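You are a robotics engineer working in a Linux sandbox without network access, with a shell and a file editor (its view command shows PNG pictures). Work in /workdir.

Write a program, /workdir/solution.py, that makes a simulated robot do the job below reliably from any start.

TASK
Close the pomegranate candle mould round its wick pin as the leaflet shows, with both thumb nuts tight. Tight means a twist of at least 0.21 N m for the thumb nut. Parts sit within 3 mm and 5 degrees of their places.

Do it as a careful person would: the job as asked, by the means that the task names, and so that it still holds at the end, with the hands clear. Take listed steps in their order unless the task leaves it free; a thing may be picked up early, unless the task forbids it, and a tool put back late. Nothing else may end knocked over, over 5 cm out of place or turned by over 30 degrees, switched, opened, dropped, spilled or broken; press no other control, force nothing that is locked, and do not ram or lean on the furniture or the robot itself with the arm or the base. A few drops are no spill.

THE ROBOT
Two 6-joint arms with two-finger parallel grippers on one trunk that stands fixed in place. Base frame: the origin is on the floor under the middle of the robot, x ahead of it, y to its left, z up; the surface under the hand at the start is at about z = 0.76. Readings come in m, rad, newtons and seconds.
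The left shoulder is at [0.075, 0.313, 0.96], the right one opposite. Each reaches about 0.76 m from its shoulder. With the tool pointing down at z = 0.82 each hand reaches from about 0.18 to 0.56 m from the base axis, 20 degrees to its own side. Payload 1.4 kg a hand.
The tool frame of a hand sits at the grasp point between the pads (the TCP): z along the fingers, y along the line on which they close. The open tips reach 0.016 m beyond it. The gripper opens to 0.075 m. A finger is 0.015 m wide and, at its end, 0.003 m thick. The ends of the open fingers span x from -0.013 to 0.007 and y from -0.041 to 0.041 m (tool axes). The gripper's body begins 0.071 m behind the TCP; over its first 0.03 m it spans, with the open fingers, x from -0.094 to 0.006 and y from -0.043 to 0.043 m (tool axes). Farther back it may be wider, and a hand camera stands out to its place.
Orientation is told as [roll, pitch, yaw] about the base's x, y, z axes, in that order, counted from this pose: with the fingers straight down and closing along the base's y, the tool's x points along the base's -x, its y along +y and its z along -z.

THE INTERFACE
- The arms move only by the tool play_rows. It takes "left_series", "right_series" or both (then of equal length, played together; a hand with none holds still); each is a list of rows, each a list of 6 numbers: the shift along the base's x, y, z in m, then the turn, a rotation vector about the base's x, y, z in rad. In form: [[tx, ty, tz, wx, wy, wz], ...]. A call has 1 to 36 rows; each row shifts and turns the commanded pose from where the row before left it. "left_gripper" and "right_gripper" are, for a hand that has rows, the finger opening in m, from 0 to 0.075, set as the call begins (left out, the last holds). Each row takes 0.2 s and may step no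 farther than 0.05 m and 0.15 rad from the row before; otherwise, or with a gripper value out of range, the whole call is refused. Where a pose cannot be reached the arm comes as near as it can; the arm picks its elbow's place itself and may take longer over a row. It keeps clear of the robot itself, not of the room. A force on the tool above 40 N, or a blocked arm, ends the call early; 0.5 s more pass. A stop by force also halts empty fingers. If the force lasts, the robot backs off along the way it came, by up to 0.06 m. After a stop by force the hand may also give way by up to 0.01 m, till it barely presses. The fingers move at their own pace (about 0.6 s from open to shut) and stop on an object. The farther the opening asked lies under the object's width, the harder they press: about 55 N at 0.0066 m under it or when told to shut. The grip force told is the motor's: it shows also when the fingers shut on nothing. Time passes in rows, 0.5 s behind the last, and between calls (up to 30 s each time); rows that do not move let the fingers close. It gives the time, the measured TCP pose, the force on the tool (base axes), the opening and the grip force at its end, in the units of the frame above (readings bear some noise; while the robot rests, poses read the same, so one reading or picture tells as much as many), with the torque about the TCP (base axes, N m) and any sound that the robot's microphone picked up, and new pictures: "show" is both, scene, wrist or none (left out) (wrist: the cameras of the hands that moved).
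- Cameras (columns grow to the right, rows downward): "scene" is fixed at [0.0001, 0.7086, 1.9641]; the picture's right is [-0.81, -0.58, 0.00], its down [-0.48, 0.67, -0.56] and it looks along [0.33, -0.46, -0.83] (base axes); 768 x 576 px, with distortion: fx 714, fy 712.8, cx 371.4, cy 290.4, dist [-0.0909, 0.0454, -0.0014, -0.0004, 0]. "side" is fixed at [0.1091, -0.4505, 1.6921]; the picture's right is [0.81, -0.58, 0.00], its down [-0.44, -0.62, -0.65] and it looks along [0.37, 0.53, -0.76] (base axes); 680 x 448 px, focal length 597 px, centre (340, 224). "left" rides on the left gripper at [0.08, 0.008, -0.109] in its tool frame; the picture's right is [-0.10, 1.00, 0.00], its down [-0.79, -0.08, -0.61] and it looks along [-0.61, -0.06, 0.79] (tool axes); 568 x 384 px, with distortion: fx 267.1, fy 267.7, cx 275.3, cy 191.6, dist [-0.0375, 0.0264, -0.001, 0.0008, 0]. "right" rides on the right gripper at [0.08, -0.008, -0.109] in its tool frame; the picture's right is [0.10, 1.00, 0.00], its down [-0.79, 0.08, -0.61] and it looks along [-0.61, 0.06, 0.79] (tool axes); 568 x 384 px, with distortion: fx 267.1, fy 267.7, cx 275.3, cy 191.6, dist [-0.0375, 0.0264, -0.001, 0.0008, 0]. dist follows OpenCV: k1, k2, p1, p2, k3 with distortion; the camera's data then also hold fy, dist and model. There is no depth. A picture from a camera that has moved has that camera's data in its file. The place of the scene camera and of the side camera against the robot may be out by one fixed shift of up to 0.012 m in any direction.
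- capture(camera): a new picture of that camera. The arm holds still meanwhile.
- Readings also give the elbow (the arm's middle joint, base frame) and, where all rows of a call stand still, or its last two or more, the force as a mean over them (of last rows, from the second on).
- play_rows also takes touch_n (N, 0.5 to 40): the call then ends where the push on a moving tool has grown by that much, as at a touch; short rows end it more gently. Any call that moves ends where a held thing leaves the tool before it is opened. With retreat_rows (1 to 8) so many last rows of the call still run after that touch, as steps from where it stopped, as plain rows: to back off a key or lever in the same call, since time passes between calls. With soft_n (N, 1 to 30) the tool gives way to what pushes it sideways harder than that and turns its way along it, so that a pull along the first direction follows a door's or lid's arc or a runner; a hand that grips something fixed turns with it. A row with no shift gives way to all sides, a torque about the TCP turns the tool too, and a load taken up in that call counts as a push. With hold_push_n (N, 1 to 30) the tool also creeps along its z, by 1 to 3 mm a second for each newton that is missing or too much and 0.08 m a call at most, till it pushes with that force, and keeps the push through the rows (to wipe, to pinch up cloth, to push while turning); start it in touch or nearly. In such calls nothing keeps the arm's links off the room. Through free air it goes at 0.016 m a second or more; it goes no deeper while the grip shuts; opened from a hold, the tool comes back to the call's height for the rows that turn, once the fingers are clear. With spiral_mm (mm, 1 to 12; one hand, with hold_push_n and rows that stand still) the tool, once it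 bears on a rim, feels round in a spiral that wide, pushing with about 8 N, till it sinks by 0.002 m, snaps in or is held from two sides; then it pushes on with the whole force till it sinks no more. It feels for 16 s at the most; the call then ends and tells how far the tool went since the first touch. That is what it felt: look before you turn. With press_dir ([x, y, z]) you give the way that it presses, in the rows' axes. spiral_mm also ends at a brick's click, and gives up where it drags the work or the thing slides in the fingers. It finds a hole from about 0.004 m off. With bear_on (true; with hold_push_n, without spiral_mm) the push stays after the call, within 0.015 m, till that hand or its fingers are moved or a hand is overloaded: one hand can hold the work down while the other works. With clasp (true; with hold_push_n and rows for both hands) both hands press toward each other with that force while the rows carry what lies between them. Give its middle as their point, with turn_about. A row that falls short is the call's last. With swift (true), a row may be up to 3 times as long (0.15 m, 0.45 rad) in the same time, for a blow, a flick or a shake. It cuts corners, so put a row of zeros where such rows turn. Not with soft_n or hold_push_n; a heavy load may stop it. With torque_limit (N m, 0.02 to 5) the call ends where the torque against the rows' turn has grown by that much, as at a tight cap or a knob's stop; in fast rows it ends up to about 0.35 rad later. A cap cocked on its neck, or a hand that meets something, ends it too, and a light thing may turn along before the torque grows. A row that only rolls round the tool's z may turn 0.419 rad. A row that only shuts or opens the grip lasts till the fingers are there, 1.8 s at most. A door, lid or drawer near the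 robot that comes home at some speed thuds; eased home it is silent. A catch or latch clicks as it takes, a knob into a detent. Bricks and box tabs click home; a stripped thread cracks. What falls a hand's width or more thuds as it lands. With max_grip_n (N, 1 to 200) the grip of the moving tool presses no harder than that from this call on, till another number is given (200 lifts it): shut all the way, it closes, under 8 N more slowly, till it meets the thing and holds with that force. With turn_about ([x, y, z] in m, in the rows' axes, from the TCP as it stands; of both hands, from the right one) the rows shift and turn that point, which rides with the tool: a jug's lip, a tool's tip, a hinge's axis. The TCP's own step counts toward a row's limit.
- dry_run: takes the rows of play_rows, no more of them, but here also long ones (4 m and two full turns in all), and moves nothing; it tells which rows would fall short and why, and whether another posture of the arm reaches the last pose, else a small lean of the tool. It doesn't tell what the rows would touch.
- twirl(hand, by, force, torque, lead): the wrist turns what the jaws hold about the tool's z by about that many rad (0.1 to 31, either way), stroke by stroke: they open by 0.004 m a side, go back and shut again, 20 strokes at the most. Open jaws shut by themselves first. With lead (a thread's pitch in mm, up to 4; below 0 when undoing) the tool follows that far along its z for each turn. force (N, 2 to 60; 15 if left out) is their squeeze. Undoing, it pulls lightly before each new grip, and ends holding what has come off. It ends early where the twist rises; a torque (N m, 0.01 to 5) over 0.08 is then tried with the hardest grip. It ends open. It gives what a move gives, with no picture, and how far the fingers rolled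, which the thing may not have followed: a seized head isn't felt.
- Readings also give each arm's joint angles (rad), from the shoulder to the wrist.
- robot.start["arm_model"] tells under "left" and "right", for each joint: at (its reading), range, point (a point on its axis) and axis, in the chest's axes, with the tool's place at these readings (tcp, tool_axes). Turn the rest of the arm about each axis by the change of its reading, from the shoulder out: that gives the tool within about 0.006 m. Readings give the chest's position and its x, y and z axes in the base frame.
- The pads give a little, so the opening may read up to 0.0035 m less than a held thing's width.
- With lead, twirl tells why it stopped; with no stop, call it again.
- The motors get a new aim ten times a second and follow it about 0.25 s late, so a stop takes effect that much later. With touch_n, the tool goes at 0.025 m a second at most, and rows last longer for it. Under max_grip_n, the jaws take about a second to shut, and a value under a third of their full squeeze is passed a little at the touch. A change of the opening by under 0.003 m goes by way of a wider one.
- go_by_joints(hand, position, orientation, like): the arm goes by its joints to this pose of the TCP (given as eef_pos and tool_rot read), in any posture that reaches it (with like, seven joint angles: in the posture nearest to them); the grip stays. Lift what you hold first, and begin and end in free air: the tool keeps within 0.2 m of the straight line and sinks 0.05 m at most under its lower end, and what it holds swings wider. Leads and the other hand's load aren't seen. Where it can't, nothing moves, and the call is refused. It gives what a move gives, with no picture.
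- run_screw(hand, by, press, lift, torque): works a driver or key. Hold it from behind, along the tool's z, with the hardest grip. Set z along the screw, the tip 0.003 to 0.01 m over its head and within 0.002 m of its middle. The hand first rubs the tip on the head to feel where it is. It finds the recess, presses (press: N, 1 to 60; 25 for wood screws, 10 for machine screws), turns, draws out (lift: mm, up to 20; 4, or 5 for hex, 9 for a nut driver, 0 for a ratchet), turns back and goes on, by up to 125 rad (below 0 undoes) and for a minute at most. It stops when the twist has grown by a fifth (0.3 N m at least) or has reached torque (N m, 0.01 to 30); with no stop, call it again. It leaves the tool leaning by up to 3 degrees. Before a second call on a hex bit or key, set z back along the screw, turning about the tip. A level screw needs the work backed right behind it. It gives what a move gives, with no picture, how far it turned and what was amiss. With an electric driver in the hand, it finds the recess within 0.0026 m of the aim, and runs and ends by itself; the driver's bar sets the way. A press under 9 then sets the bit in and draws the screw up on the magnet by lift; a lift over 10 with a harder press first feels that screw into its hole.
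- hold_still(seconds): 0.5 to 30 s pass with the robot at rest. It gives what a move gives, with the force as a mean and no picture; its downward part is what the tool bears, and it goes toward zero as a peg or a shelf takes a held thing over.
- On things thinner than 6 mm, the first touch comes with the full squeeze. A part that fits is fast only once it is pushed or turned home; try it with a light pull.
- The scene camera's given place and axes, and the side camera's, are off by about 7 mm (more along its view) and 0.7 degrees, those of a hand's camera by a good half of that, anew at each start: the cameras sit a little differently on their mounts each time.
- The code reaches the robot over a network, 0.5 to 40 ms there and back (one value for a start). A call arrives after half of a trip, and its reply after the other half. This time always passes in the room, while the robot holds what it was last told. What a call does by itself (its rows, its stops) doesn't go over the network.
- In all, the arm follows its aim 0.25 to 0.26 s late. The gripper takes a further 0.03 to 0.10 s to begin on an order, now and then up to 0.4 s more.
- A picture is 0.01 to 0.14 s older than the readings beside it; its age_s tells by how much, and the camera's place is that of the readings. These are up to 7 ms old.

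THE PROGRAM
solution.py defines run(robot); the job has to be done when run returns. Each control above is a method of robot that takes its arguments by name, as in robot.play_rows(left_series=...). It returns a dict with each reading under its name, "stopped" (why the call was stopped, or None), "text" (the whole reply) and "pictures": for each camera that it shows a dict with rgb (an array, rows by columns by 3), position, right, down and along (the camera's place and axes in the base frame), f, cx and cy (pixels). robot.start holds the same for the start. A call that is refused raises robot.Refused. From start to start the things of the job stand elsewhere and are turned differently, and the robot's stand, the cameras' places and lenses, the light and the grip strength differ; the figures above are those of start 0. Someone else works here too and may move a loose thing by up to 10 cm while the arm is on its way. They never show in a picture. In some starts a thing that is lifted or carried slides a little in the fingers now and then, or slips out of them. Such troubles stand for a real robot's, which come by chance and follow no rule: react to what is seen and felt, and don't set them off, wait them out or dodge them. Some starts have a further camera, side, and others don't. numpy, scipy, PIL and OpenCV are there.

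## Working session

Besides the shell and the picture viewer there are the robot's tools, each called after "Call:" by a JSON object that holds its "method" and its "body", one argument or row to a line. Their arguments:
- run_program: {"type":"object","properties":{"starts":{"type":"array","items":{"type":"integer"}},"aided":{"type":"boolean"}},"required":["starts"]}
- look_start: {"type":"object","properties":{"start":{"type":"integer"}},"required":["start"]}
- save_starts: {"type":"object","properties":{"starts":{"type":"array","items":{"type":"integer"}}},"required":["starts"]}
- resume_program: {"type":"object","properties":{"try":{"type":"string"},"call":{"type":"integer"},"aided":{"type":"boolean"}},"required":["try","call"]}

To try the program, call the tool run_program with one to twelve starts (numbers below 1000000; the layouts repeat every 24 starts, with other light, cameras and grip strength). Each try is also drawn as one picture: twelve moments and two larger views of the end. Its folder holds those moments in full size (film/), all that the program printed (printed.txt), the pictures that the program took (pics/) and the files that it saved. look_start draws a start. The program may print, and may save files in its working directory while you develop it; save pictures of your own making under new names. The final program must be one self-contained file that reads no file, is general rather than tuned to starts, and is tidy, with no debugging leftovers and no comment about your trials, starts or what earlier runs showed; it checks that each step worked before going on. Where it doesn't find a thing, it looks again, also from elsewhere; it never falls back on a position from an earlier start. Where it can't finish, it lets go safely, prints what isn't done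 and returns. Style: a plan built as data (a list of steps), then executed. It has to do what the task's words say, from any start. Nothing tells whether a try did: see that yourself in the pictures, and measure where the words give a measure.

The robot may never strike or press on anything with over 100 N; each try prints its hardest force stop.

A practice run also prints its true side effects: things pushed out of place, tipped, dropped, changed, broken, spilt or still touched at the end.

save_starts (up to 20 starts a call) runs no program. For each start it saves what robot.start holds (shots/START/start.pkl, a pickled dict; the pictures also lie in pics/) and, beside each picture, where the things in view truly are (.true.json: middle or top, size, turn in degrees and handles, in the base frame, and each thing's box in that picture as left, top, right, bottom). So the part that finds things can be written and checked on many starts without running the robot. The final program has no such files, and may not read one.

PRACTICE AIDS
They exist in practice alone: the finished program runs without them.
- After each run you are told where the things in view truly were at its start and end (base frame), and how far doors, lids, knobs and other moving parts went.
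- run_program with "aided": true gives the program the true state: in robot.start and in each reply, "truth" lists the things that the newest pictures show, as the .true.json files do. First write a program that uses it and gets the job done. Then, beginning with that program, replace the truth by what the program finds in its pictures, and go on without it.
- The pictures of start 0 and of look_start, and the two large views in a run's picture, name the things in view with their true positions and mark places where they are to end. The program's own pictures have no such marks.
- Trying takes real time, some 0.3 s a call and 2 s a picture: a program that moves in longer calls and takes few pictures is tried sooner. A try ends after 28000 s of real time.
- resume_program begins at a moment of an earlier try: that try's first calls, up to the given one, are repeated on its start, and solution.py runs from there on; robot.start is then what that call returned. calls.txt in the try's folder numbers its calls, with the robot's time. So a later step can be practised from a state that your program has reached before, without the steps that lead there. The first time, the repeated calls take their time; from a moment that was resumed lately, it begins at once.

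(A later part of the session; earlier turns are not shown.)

```bash
cd /workdir && ls && cat build.sh mk.sh xrake.py && wc -l src/* && md5sum solution.py
```

```text
a1.py
build.sh
c6.pkl
c6.py
c7.py
c8.py
c9.py
cal.py
cal2.py
cal3.py
cal4.py
cal5.py
col.py
d1.py
d2.py
d3.py
data.py
dev.py
devfoot.py
e1.py
e2.py
ed.py
ed1.py
ed10.py
ed2.py
ed3.py
ed4.py
ed5.py
ed6.py
ed7.py
ed8.py
ed9.py
ex1.py
ex_base.py
f1.py
f2.py
fing.py
fing2.py
fits.pkl
g1.py
g2.py
geo.py
h1.py
h2.py
h3.py
kin.py
lib.py
mk.sh
mo.py
mont.py
n1.py
n2.py
n3.py
n4.py
off.py
p1.py
p2.py
p3.py
p4.py
p5.py
p6.py
p7.py
p8.pkl
p8.py
p8r.pkl
p9.py
pics
q1.py
q2.py
runs
shots
solution.py
src
src_old
src_v1
src_v2
src_v4
src_v5
src_v6
src_v7
src_v8
start0
t1.py
t2.py
t3.py
t4.py
t5.py
t6.py
t6.txt
t7.py
t8.py
tab.py
v
x1.py
x2.py
x3.py
x4.py
x5.py
x6.py
x7.py
xb.py
xdrop.py
xdropn.py
xrake.py
#!/bin/bash
cd /workdir; cat src/[0-9]*.py > lib.py
#!/bin/bash
cd /workdir; sh build.sh; cat lib.py devfoot.py $1 > solution.py; python3 -c "import ast;ast.parse(open('solution.py').read())"

# ---- dev: draw every far part nearer once before gripping it; no pin, no tightening
_cg = Handler.choose_grasp; _RAKED = set()
def choose_grasp(self, thing, direct):
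    p = thing.pose[:3, 3]; r = min(norm((p - a.shoulder)[:2]) for a in self.arms)
    if thing not in _RAKED and r > (0.585 if thing.shape is NUT else 0.565) and thing.shape.ledge:
        _RAKED.add(thing); return None
    return _cg(self, thing, direct)
Handler.choose_grasp = choose_grasp
_mp = make_plan
def make_plan(job):
    return [s for s in _mp(job) if not s.what.startswith(('tighten', 'make sure', 'leave the'))]
   22 src/00_head.py
   89 src/10_geometry.py
  190 src/20_shapes.py
  227 src/30_vision.py
  240 src/40_arm.py
   89 src/50_belief.py
  337 src/60_scene.py
  286 src/70_handling.py
  238 src/80_job.py
 1718 total
2686b99185fb40dd88a30f0c2cdb7732  solution.py
```

```bash
cd /workdir && cat src/70_handling*
```

```text
# ---------------------------------------------------------------- handling the parts

REST_SPOTS = [(0.27, -0.06), (0.28, -0.2)]  # bare table between the robot and the work
BODY_FRONT, BODY_TOP = 0.18, 0.87  # of the robot's own base, with room to spare
LIFT = ((0, 0), (0.06, 0))  # moves that must be possible from a place: a rise and a turn each
REGRASP, MOST_RESTS, MOST_USES = 3.0, 3, 2
SLANTS = (0.12, 0.24, 0.32, 0.38, 0.43)  # a slanted hand reaches farther, but only serves to fetch a thing nearer
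# Ways to come at a thing: the hand's slant, the spare opening and a cost.
WAYS_IN = [(0, 17, 0), (0, 9, 1)] + [(side * slant, 17, 2 * REGRASP + 10 * slant) for slant in SLANTS for side in (1, -1)]
# The shut fingers, one above the other, with their tips just behind a rim: the hand's longest reach.
HOOKS = np.array([hand_pose((10 * MM, 0, -3 * MM), 0, lean * DEG) @ turn(z=roll * DEG) @ shift(z=-16 * MM)
                  for lean in range(30, 65, 5) for roll in (90, -90)])
EASY_REACH, MOST_DRAW = 0.56, 0.07  # from the shoulder, and in one go
# Where to feel for a hole, from where it should be.
SEEK = np.array([(0, 0), (2, 0), (-2, 0), (0, 2), (0, -2), (3.5, 0), (-3.5, 0), (2, 2), (-2, 2), (2, -2), (-2, -2)]) * MM


def slanted(grasp, slant):
    """The grasp with one finger ahead of the other, its tips still to both sides of the thing."""
    return grasp @ shift(z=12 * MM) @ turn(x=slant) @ shift(z=-12 * MM)


class Handler(Scene):
    """Chooses grasps, picks things up and sets them down."""

    def __init__(self, robot):
        super().__init__(robot)
        self.failed_picks = []

    def crowding(self, thing, hands, opening, floor):
        """What it costs that the hand comes near the floor or other things; infinite where it would run into them."""
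        points, sizes = hand_body(opening)
        aheads, heights = (hands[:, axis, :3] @ points.T + hands[:, axis, 3:] - sizes for axis in (0, 2))
        low = (np.where(sizes > 0, TABLE + 7 * MM, floor[:, None] + 1 * MM) - heights).max(1)
        gaps = np.where(low < 3 * MM, np.maximum(aheads - BODY_FRONT, heights - BODY_TOP).min(1).clip(0), 0.0)
        for other in self.things:
            if other is not thing and other.pose is not None:
                local = inv(other.pose) @ hands
                near = (norm(local[:, :3, 3], axis=1) < 0.27) & (gaps > 1 * MM)
                body = points @ local[near, :3, :3].swapaxes(1, 2) + local[near, None, :3, 3]
                for ends in other.shape.boxes:
                    gaps[near] = np.minimum(gaps[near], (norm(body - np.clip(body, *ends), axis=2) - sizes).min(1))
        return np.where(gaps > 1 * MM, 3 * np.exp(-gaps / (3 * MM)) + np.maximum(low, 0) / MM, np.inf)

    def costs(self, thing, places, grasps, moves, spare=12 * MM, slack=0.0):
        """For each arm, place and grasp: how awkward it is to hold the thing there and make the moves."""
        hands = places[:, None] @ grasps
        lowest = (places[:, 2, :3] @ thing.shape.hull.T + places[:, 2, 3:]).min(1)
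        floor = np.broadcast_to(lowest[:, None] - slack, hands.shape[:2])
        down, cost = hands[..., 2, 2] < -0.4, np.full((2, *hands.shape[:2]), np.inf)
        cost[:, down] = 2 * (1 + hands[down, 2, 2]) + self.crowding(thing, hands[down], thing.shape.width + spare, floor[down])
        for arm, table in zip(self.arms, cost):
            for rise, spin in moves:
                place, grasp = np.nonzero(np.isfinite(table))
                if len(place):
                    table[place, grasp] += arm.strain(shift(z=rise) @ places[place] @ turn(z=spin) @ grasps[grasp]) / len(moves)
        return cost

    def least_costs(self, thing, place, moves):
        """For each arm and grasp: the cost with the thing at the place, or turned so that it comes to the same."""
        return self.costs(thing, place @ thing.shape.twins, thing.shape.grasps, moves).min(1)

    def load_costs(self, arm, places, moves):
        """The costs of the places for the load as the arm holds it."""
        return self.costs(arm.load, places, inv(arm.in_hand)[None], moves, slack=4 * MM)[self.arms.index(arm), :, 0]

    def rests(self, thing):
        """Poses on the table in which the thing can be put aside."""
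        others = [other.pose[:2, 3] for other in self.things if other is not thing and other.pose is not None]
        spot = max(REST_SPOTS, key=lambda spot: min([0.15] + [norm(spot - other) for other in others]))
        return shift(*spot, TABLE) @ np.vstack([thing.shape.rests(lie, 30) for lie in thing.shape.lies + thing.shape.tips])

    def detours(self, thing, direct):
        """What it costs to go on from each rest, and what each arm and grasp cost when rests may be used."""
        table = np.array([self.least_costs(thing, rest, LIFT) for rest in self.rests(thing)])
        to_go = direct
        for _ in range(MOST_RESTS):
            onward = (table + to_go).min((1, 2)) + REGRASP
            to_go = np.minimum(direct, (table + onward[:, None, None]).min(0))
        return onward, to_go

    def choose_grasp(self, thing, direct):
        """The arm, the grasp, the slant and the opening that begin the easiest way to the goal; None if there is no way."""
        shape, places = thing.shape, thing.pose @ thing.shape.twins
        picks = np.array([self.costs(thing, places, slanted(shape.grasps, slant), LIFT, spare * MM) + cost
                          for slant, spare, cost in WAYS_IN])
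        picks += 20 * norm(shape.grasps[:, :2, 3], axis=1)
        hands = places[:, None] @ shape.grasps
        for failed in self.failed_picks:
            gaps = gap_between(failed, hands)
            picks += 2 * REGRASP * np.exp(-(norm(gaps[..., :3], axis=2) / 0.03) ** 2 - (norm(gaps[..., 3:], axis=2) / 0.5) ** 2)
        total = picks + direct[:, None]
        if total.min() > picks.min() + REGRASP + 1:
            total = picks + self.detours(thing, direct)[1][:, None]
        if np.isinf(total.min()):
            return None
        way, arm, twin, grasp = np.unravel_index(total.argmin(), total.shape)
        slant, spare, _ = WAYS_IN[way]
        return self.arms[arm], shape.twins[twin] @ shape.grasps[grasp], slant, shape.width + spare * MM

    def close_in(self, arm, hand, watched, opening, heights):
        """Brings the open hand down in stages, with a look before each; hand gives its pose so high over the goal."""
        self.make_room_for(arm)
        self.belief.loosen(watched[0], spread(2, (0, 0, 1)) if watched[0] is self.plate else spread(2, 1))
        arm.travel(hand(heights[0]), opening=opening)
        misses = 0
        for height in heights[1:]:
            misses = 0 if self.observe(arm, *watched) else misses + 1
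            if misses > (height < 0.01 and len(watched) > 1):
                watched[0].lose(hand(0)[:3, 3])
                raise Setback(f"the {watched[0].name} isn't where it was")
            if not arm.lower(hand(height), trim=True, pace=0.008):
                raise Setback("the hand met something on its way down")

    def pick(self, thing, arm, grasp, slant, opening):
        """Closes in on the thing, grips it and lifts it."""
        def hand(height):
            return shift(z=height) @ thing.pose @ slanted(grasp, slant)
        self.failed_picks.append(hand(0))
        self.close_in(arm, hand, [thing.base, thing] if thing.base else [thing], opening, (0.065, 0.04, 0.02, 0.007))
        flat = thing is self.pin and thing.base is None
        arm.line(hand(-0.005 if flat else 0), trim=True, pace=0.004)
        arm.grip(0)
        if not arm.holds(thing.shape):
            thing.lose(thing.pose[:3, 3])
            raise Setback(f"the fingers missed the {thing.name}")
        self.failed_picks.pop()
        x, _, z = (0, 0, 0) if flat else (inv(arm.fingers()) @ hand(0))[:3, 3]
        arm.load, arm.load_match, arm.doubtful, arm.uses, start = thing, SURE_MATCH, bool(slant), 0, hand(0)
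        arm.in_hand = arm.as_grasped = shift(x, 0, z) @ inv(grasp)
        arm.droop = 0.01 + 0.12 * abs(slant)
        thing.base, thing.place = None, arm.fingers() @ arm.in_hand
        arm.line(shift(z=0.025) @ start, pace=0.005)
        arm.rise(pace=0.012)
        self.look(arm)

    def draw_near(self, thing):
        """Draws a thing that lies too far off for any grasp toward the arm, with the fingertips."""
        def ledge(back=0.0):
            hull = apply(thing.pose, thing.shape.hull)
            return shift(*hull[:, :2].mean(0), hull[:, 2].max()) @ turn(z=arm.bearing(point)) @ shift(thing.shape.ledge - back)
        point = thing.shape.middle(thing.pose)
        arm = min(self.arms, key=lambda arm: norm(point - arm.shoulder))
        far, costs = norm((point - arm.shoulder)[:2]) - EASY_REACH, np.array([np.inf])
        if far > 0 and thing.shape.ledge:
            hands = ledge() @ HOOKS
            costs = self.crowding(thing, hands, 0, np.full(len(hands), TABLE)) + arm.strain(hands) + 2 * hands[:, 2, 2]
        if np.isinf(costs.min()):
            thing.lose(point)
            raise Setback(f"no grasp brings the {thing.name} to its place")
        hook = HOOKS[costs.argmin()]
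        self.close_in(arm, lambda height: shift(z=height) @ ledge() @ hook, [thing], 0, (0.065, 0.04, 0.02, 0.007))
        arm.line(ledge() @ hook, trim=True, pace=0.004)
        way = [shift(z=-4 * MM) @ ledge(back) @ hook for back in np.linspace(0.01, 0.01 + min(far, MOST_DRAW), 6)]
        thing.lose(way[-1][:3, 3])
        arm.line(*way, pace=0.004)
        arm.rise(pace=0.012)

    def release(self, arm, place=None, doubt=None):
        """Eases off, opens the fingers and lifts them. The load is now at that place on the plate, or has to be looked for."""
        arm.follow([arm.joints])
        thing, arm.load = arm.load, None
        if place is None:
            thing.lose(arm.fingers()[:3, 3])
        else:
            self.belief.put(thing, place, doubt, self.plate)
        arm.grip(thing.shape.width + 12 * MM)
        arm.rise(pace=0.012)

    def put_aside(self, arm, onward=0.0):
        """Sets the load down on the table, in the rest that is easiest now and from there on; if none suits, just as it hangs."""
        thing = arm.load
        places = self.rests(thing)[:, None] @ thing.shape.twins
        costs = self.load_costs(arm, places.reshape(-1, 4, 4), LIFT).reshape(places.shape[:2])
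        costs += np.minimum(onward, 100).reshape(-1, 1)
        hand = places[np.unravel_index(costs.argmin(), costs.shape)] @ inv(arm.in_hand)
        if np.isinf(costs.min()):
            hand = hand_pose(hand[:3, 3], arm.bearing(hand[:3, 3]), 0.1)
            lowest = np.vstack([apply(arm.in_hand, thing.shape.hull), FINGER])
            hand = shift(z=TABLE - apply(hand, lowest)[:, 2].min()) @ hand
        self.make_room_for(arm)
        arm.travel(shift(z=0.04) @ hand)
        for height in np.arange(0.024, -0.012, -0.003):
            if not arm.lower(shift(z=height) @ hand, pace=0.005):
                break
        self.release(arm)

    def holder_of(self, thing):
        return next((arm for arm in self.arms if arm.load is thing), None)

    def lies_at(self, thing, seat, height):
        """Whether the thing is already at the seat, or up to so high over it; it then counts as part of the mould."""
        self.find(self.plate, thing)
        if thing.base is self.holder or self.holder_of(thing):
            return False
        place = inv(self.plate.pose) @ thing.pose
        gaps = np.array([step_between(seat @ twin, place) for twin in thing.shape.twins])
        there = (abs(gaps - (0, 0, height / 2, 0, 0, 0)) < spread((8, 8, 4 + height / 2 / MM), 8)).all(1).any()
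        if there and thing.base is None:
            self.belief.put(thing, place, spread(2, 2), self.plate)
        return there

    def fetch(self, thing, seat, moves):
        """Ends with the thing in a hand that can bring it to the seat; gives that arm, and the seat turned to suit it."""
        for _ in range(2 * MOST_RESTS):
            self.find(self.plate, thing)
            goal = self.plate.pose @ seat
            direct = self.least_costs(thing, goal, moves)
            if not self.holder_of(thing):
                choice = self.choose_grasp(thing, direct)
                if not choice:
                    self.draw_near(thing)
                    continue
                self.pick(thing, *choice)
            arm = self.holder_of(thing)
            costs = self.load_costs(arm, goal @ thing.shape.twins, moves)
            arm.uses += 1
            if np.isfinite(costs.min()) and arm.uses <= MOST_USES and not arm.doubtful:
                return arm, seat @ thing.shape.twins[costs.argmin()]
            self.put_aside(arm, self.detours(thing, direct)[0])
        raise Setback(f"no grasp brings the {thing.name} to its place")

    def holding_at(self, arm, seat, height, aside=(0, 0)):
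        """The hand's pose that has its load so high over the seat."""
        return shift(*aside, height) @ self.plate.pose @ seat @ inv(arm.in_hand)

    def height_over(self, arm, seat):
        return arm.fingers()[2, 3] - self.holding_at(arm, seat, 0)[2, 3]

    def hover(self, arm, seat, entry):
        """Brings the load over the seat, with a look at the mould past it on the way."""
        self.make_room_for(arm)
        over = arm.raised(self.holding_at(arm, seat, 0))
        near = [over @ shift(y=side) for side in (0.06, -0.06)]
        far = [arm.outlook(self.plate.pose[:3, 3] + (0, side, 0.05), 0.22) for side in (0.09, -0.09)]
        for beside in sorted(near, key=arm.strain) + sorted(far, key=arm.strain):
            arm.travel(arm.fingers(np.clip(arm.solve(beside)[0], *arm.limits)))
            if self.observe(arm, *self.mould()):
                break
        else:
            self.plate.lose(self.plate.pose[:3, 3])
            raise Setback("the mould isn't where it was")
        arm.travel(self.holding_at(arm, seat, entry + 0.035))
        arm.line(self.holding_at(arm, seat, entry + 0.018), trim=True, pace=0.006)

    def touch_down(self, arm, seat, entry, aside, depth):
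        """A last look, then down on the seat's entry, and on so much deeper if nothing is in the way."""
        self.observe(arm, *self.mould())
        aside = rot((0, 0, heading(arm.fingers()[:3, 1]) - np.pi / 2))[:2, :2] @ aside
        for height in (0.009, 0.003):
            arm.line(self.holding_at(arm, seat, entry + height, aside), trim=True, pace=0.003)
        arm.line(self.holding_at(arm, seat, entry - depth, aside), pace=0.002)
        return aside

    def insert(self, arm, seat, entry):
        """Finds the way into the seat, which begins so high over it, and lowers the load all the way."""
        self.hover(arm, seat, entry)
        for offset in SEEK:
            self.touch_down(arm, seat, entry, offset, 0.009)
            if self.height_over(arm, seat) < entry - 0.004:
                for depth in (0.002, 0.005, 0.009):
                    arm.line(self.holding_at(arm, seat, -depth), pace=0.006)
                    if self.height_over(arm, seat) < max(depth / 2, 0.0015):
                        return
            arm.line(self.holding_at(arm, seat, entry + 0.022), pace=0.008)
        raise Setback(f"the {arm.load.name} doesn't go into its place")

    def get_clear(self):
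        """Lifts the hands above the parts; one without a load opens first."""
        for arm in self.arms:
            if arm.lacks(arm.fingers()) > 0.01:
                if not arm.load:
                    arm.grip(arm.opening + 12 * MM)
                arm.rise(pace=0.012)

    def withdraw(self):
        for arm in self.arms:
            try:
                if arm.load:
                    self.put_aside(arm)
            finally:
                if arm.load:
                    self.release(arm)
        self.park()
```

```bash
cd /workdir && cat src/80_job*
```

```text
# ---------------------------------------------------------------- the job

Step = namedtuple("Step", "what action details", defaults=[()])
TRIES = 8
LOWER_SEAT, UPPER_SEAT = shift(z=PLATE_TOP * MM), shift(z=(PLATE_TOP + LOWER_TOP) * MM)
NUT_SEATS = [shift(x * MM, 0, (PLATE_TOP + LOWER_TOP + UPPER_TOP) * MM) for x in (STUD_X, -STUD_X)]
MOST_OFF, MOST_TILT = np.array([5, 5, 3.5]) * MM, 4.0 * DEG  # for the cameras; a part on its studs has less play
ON_STUDS, LET_GO = spread(0.5, (0.3, 0.3, 0.7)), spread((0.5, 0.5, 2.5), 1.5)
SNUG, ENOUGH, TIGHT = 0.2, 0.3, 0.38  # N m; the task asks for 0.21
LEAD, FIRST_TURN = 1.25 * MM, 1.2
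MOST_LEANS = np.array([2.7, 2.7, 2.7, 3.0, 3.3, 3.3]) * DEG  # of the pin, as the pushes go on; the task allows 5
PAST_UPRIGHT, PAD_GAP = 1.2 * DEG, 6.5 * MM
PIN_TOP_GRASPS = grasps([(0, 0, 78)], LEANS, 8, [yaw + side for side in (0, np.pi) for yaw in (0, 0.3, -0.3)]) @ shift(x=2 * MM)


def entry_over(seat):
    """How high over its seat a part meets the studs."""
    return STUD_TOP * MM - seat[2, 3]


class Job(Handler):
    """The leaflet's steps. Each checks its own result, and raises a setback if that isn't right."""

    def check(self, thing, seat):
        """Two views have to show the thing at its seat."""
        if not self.confirm(thing):
            raise Setback(f"the {thing.name} isn't where it was put")
        if (abs(thing.place[:3, 3] - seat[:3, 3]) > MOST_OFF).any() or tilt(thing.place) > MOST_TILT:
            raise Setback(f"the {thing.name} isn't all the way in its place")
        self.belief.put(thing, seat, ON_STUDS, self.plate)

    def seat_half(self, half, seat):
        entry = entry_over(seat)
        if not self.lies_at(half, seat, 0):
            arm, turned = self.fetch(half, seat, ((0, 0), (entry + 0.03, 0)))
            self.insert(arm, turned, entry)
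            self.release(arm, turned, LET_GO)
        self.check(half, seat)

    def set_pin(self):
        seat = self.pin_seat()
        if not self.lies_at(self.pin, seat, 0):
            arm, turned = self.fetch(self.pin, seat, ((0, 0), (PIN_DEPTH + 0.04, 0)))
            self.insert(arm, turned, PIN_DEPTH)
            self.release(arm, seat, PIN_PLAY)
        self.right_pin()

    def right_pin(self):
        """The pin is loose in its hole. While it leans too far, a pad eases it a little past upright."""
        def hand(height, stage=0):
            return shift(z=height) @ self.plate.pose @ stages[stage] @ PIN_TOP_GRASPS[grasp]
        self.find(self.plate)
        beyond, back = 2.3 * MM, None
        for most in MOST_LEANS:
            if not self.pin_stands(self.plate, self.pin_seat()):
                raise Setback("the wick pin isn't in the mould")
            if tilt(self.pin.place) < most:
                print(f"The wick pin stands within {tilt(self.pin.place) / DEG:.1f} degrees of upright.")
                return
            lean = self.pin.place[:2, 2]
            if back is not None:
                beyond = np.clip(beyond + 0.04 * (PAST_UPRIGHT - lean @ back), 1 * MM, 6 * MM)
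            back = -unit(lean)
            along = shift(*self.pin_seat()[:3, 3]) @ turn(z=heading(lean) - np.pi / 2)
            stages = np.array([along @ shift(y=y) for y in (norm(lean) * 0.075, -beyond - PAD_GAP, -beyond)])
            costs = self.costs(self.pin, self.plate.pose @ stages, PIN_TOP_GRASPS, LIFT, 2 * PAD_GAP).sum(1)
            costs += 8 * abs(PIN_TOP_GRASPS[:, 0, 1])
            index, grasp = np.unravel_index(costs.argmin(), costs.shape)
            arm = self.arms[index]
            self.close_in(arm, hand, self.mould(), PIN.width + 2 * PAD_GAP, (0.045, 0.025, 0.007))
            arm.line(hand(0), trim=True, pace=0.004)
            arm.line(hand(0, 1), trim=True, pace=0.001)
            arm.line(hand(0, 2), pace=0.003)
            arm.rise(pace=0.012)
        raise Setback("the wick pin keeps leaning")

    def nut_for(self, seat):
        """The nut that is on this stud, or else a loose one, the one in hand first."""
        def rank(nut):
            studs = [stud for stud in NUT_SEATS if self.lies_at(nut, stud, entry_over(stud))]
            return (0 if studs[0] is seat else 3) if studs else 1 if self.holder_of(nut) else 2
        return min(self.nuts, key=rank)

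    def start_nut(self, seat):
        """Sets a nut on the stud and starts its thread."""
        nut, entry = self.nut_for(seat), entry_over(seat)
        if self.lies_at(nut, seat, entry):
            return
        moves = (entry, 0), (entry + 0.03, 0), (entry, -FIRST_TURN / 2), (entry, -FIRST_TURN)
        self.thread(*self.fetch(nut, seat, moves))
        if not (self.confirm(nut, 1) and self.lies_at(nut, seat, entry)):
            raise Setback("the thumb nut didn't stay on its stud")

    def thread(self, arm, seat):
        """Feels for the stud till the thread catches. A nut that may have caught is never lifted: the mould would come along."""
        entry = entry_over(seat)
        self.hover(arm, seat, entry)
        for offset in SEEK[:5]:
            aside, caught = self.touch_down(arm, seat, entry, offset, 0.005), True
            try:
                caught = self.catches_thread(arm, seat, aside)
            finally:
                if caught and arm.load:
                    self.release(arm, shift(z=entry) @ seat, LET_GO)
            if caught:
                return
            arm.line(self.holding_at(arm, seat, entry + 0.02), pace=0.005)
        arm.doubtful = True
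        raise Setback("the thumb nut doesn't catch its thread")

    def catches_thread(self, arm, seat, aside):
        """Turns the nut on its stud, pressing lightly; if it doesn't hold then, turns it back."""
        turned, entry = [seat @ turn(z=-angle) for angle in np.linspace(0, FIRST_TURN, 9)], entry_over(seat)
        arm.line(*(self.holding_at(arm, step, entry - 0.005, aside) for step in turned), torque_limit=SNUG)
        if self.resists_pull(arm):
            return True
        arm.line(*(self.holding_at(arm, step, entry + 0.003, aside) for step in turned[::-1]))
        return False

    @staticmethod
    def resists_pull(arm):
        """Eases off the push, then pulls a little: a nut that has caught its thread holds the hand back."""
        pressed, heights, held = arm.fingers(arm.aim), [arm.fingers()[2, 3]], False
        for rise in (0.008, 0.012, 0.016):
            arm.line(shift(z=rise) @ pressed, pace=0.002)
            arm.play([STILL] * 3)
            heights.append(arm.fingers()[2, 3])
            held = heights[-1] - heights[1] < 0.6 * (rise - 0.008) and heights[-1] - heights[0] < 0.5 * rise
            if held:
                break
        arm.line(shift(z=0.005) @ pressed, pace=0.003)
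        return held

    def choose_stroke(self, nut, seat):
        """The arm that can turn the nut farthest in one go, and its poses on the plate during that stroke."""
        costs = self.costs(nut, self.plate.pose @ seat @ NUT.twins, NUT.grasps, ((0, 0), (0.04, 0)))
        costs[costs > CRAMPED / 2] = np.inf
        for length in (15, 13, 11, 9, 7, 5):
            total = sum(np.roll(costs, back, 1) for back in range(length))
            if np.isfinite(total.min()):
                arm, first, grasp = np.unravel_index(total.argmin(), total.shape)
                return self.arms[arm], seat @ NUT.twins[first - np.arange(length)] @ NUT.grasps[grasp]
        raise Setback("neither hand can turn the thumb nut")

    def tighten(self, seat):
        """Runs the nut down stroke by stroke till it is snug, and then gives it the full twist."""
        def hands(over):
            return shift(z=height + over) @ self.plate.pose @ stroke
        self.start_nut(seat)
        nut = self.nut_for(seat)
        arm, stroke = self.choose_stroke(nut, seat)
        angle = norm(step_between(stroke[0], stroke[1])[3:]) * (len(stroke) - 1)
        height, opening = max(nut.place[2, 3] - seat[2, 3], 0), NUT.width + 10 * MM
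        self.close_in(arm, lambda over: hands(over)[0], [*self.mould(), nut], opening, (0.04, 0.02, 0.008))
        snug, torque = height < 1.5 * MM, 0.0
        for _ in range(int(8 * 2 * np.pi / angle)):
            arm.line(hands(0)[0], trim=True)
            if snug:
                snug, torque = False, self.twist(arm, nut, hands(0))
            else:
                self.grip_nut(arm, nut)
                snug = not arm.line(*hands(0)[1:], torque_limit=SNUG, swing=0.14)
                height = max(height - LEAD * angle / (2 * np.pi), 0)
            arm.grip(opening)
            if torque > ENOUGH:
                break
            here = np.argmin([norm(gap_between(arm.fingers(), hand)[3:]) for hand in hands(0)])
            arm.line(*hands(0)[here::-1], swing=0.14)
        arm.rise(pace=0.012)
        self.belief.put(nut, seat, spread((0.5, 0.5, 4), 1.5), self.plate)
        self.check(nut, seat)
        if torque <= ENOUGH:
            raise Setback("the thumb nut doesn't get tight")
        print(f"The thumb nut holds against {torque:.2f} N m.")

    @staticmethod
    def grip_nut(arm, nut):
        arm.grip(0)
        if not arm.holds(NUT):
            nut.lose(arm.fingers()[:3, 3])
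            raise Setback("the fingers missed the thumb nut")

    def twist(self, arm, nut, hands):
        """Turns in short steps till the nut is tight, and gives the most torque beyond what the empty hand shows."""
        arm.line(hands[1])
        free, most = arm.felt("torque"), 0.0
        self.grip_nut(arm, nut)
        for step in [nudged(a, share * step_between(a, b)) for a, b in zip(hands[1:5], hands[2:]) for share in (1 / 3, 2 / 3, 1)]:
            arm.line(step)
            most = max(most, arm.felt("torque") - free)
            if most > TIGHT:
                break
        return most


def make_plan(job):
    first, second = zip(NUT_SEATS)
    return [
        Step("measure the left hand", job.measure_hand, (job.left,)),
        Step("measure the right hand", job.measure_hand, (job.right,)),
        Step("get the left arm's bearings", job.calibrate, (job.left,)),
        Step("get the right arm's bearings", job.calibrate, (job.right,)),
        Step("find the parts", job.find, (job.lower, job.pin, job.upper, *job.nuts)),
        Step("put the lower half over the studs", job.seat_half, (job.lower, LOWER_SEAT)),
        Step("stand the wick pin in the lower half", job.set_pin),
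        Step("close the mould with the upper half", job.seat_half, (job.upper, UPPER_SEAT)),
        Step("start the first thumb nut", job.start_nut, first),
        Step("start the second thumb nut", job.start_nut, second),
        Step("tighten the first thumb nut", job.tighten, first),
        Step("tighten the second thumb nut", job.tighten, second),
        Step("make sure that the first thumb nut is still tight", job.tighten, first),
        Step("leave the wick pin upright", job.right_pin),
    ]


def carry_out(job, step):
    for _ in range(TRIES):
        try:
            job.get_clear()
            step.action(*step.details)
            return True
        except Setback as why:
            print(f"To {step.what}: {why}.")
    return False


def run(robot):
    job = Job(robot)
    plan = make_plan(job)
    try:
        while plan and carry_out(job, plan[0]):
            plan.pop(0)
    finally:
        last = Step("take the hands away", job.withdraw)
        undone = "; ".join(step.what for step in plan + ([] if carry_out(job, last) else [last]))
        print(f"Not done: {undone}." if undone else "The mould is closed and both thumb nuts are tight.")
```

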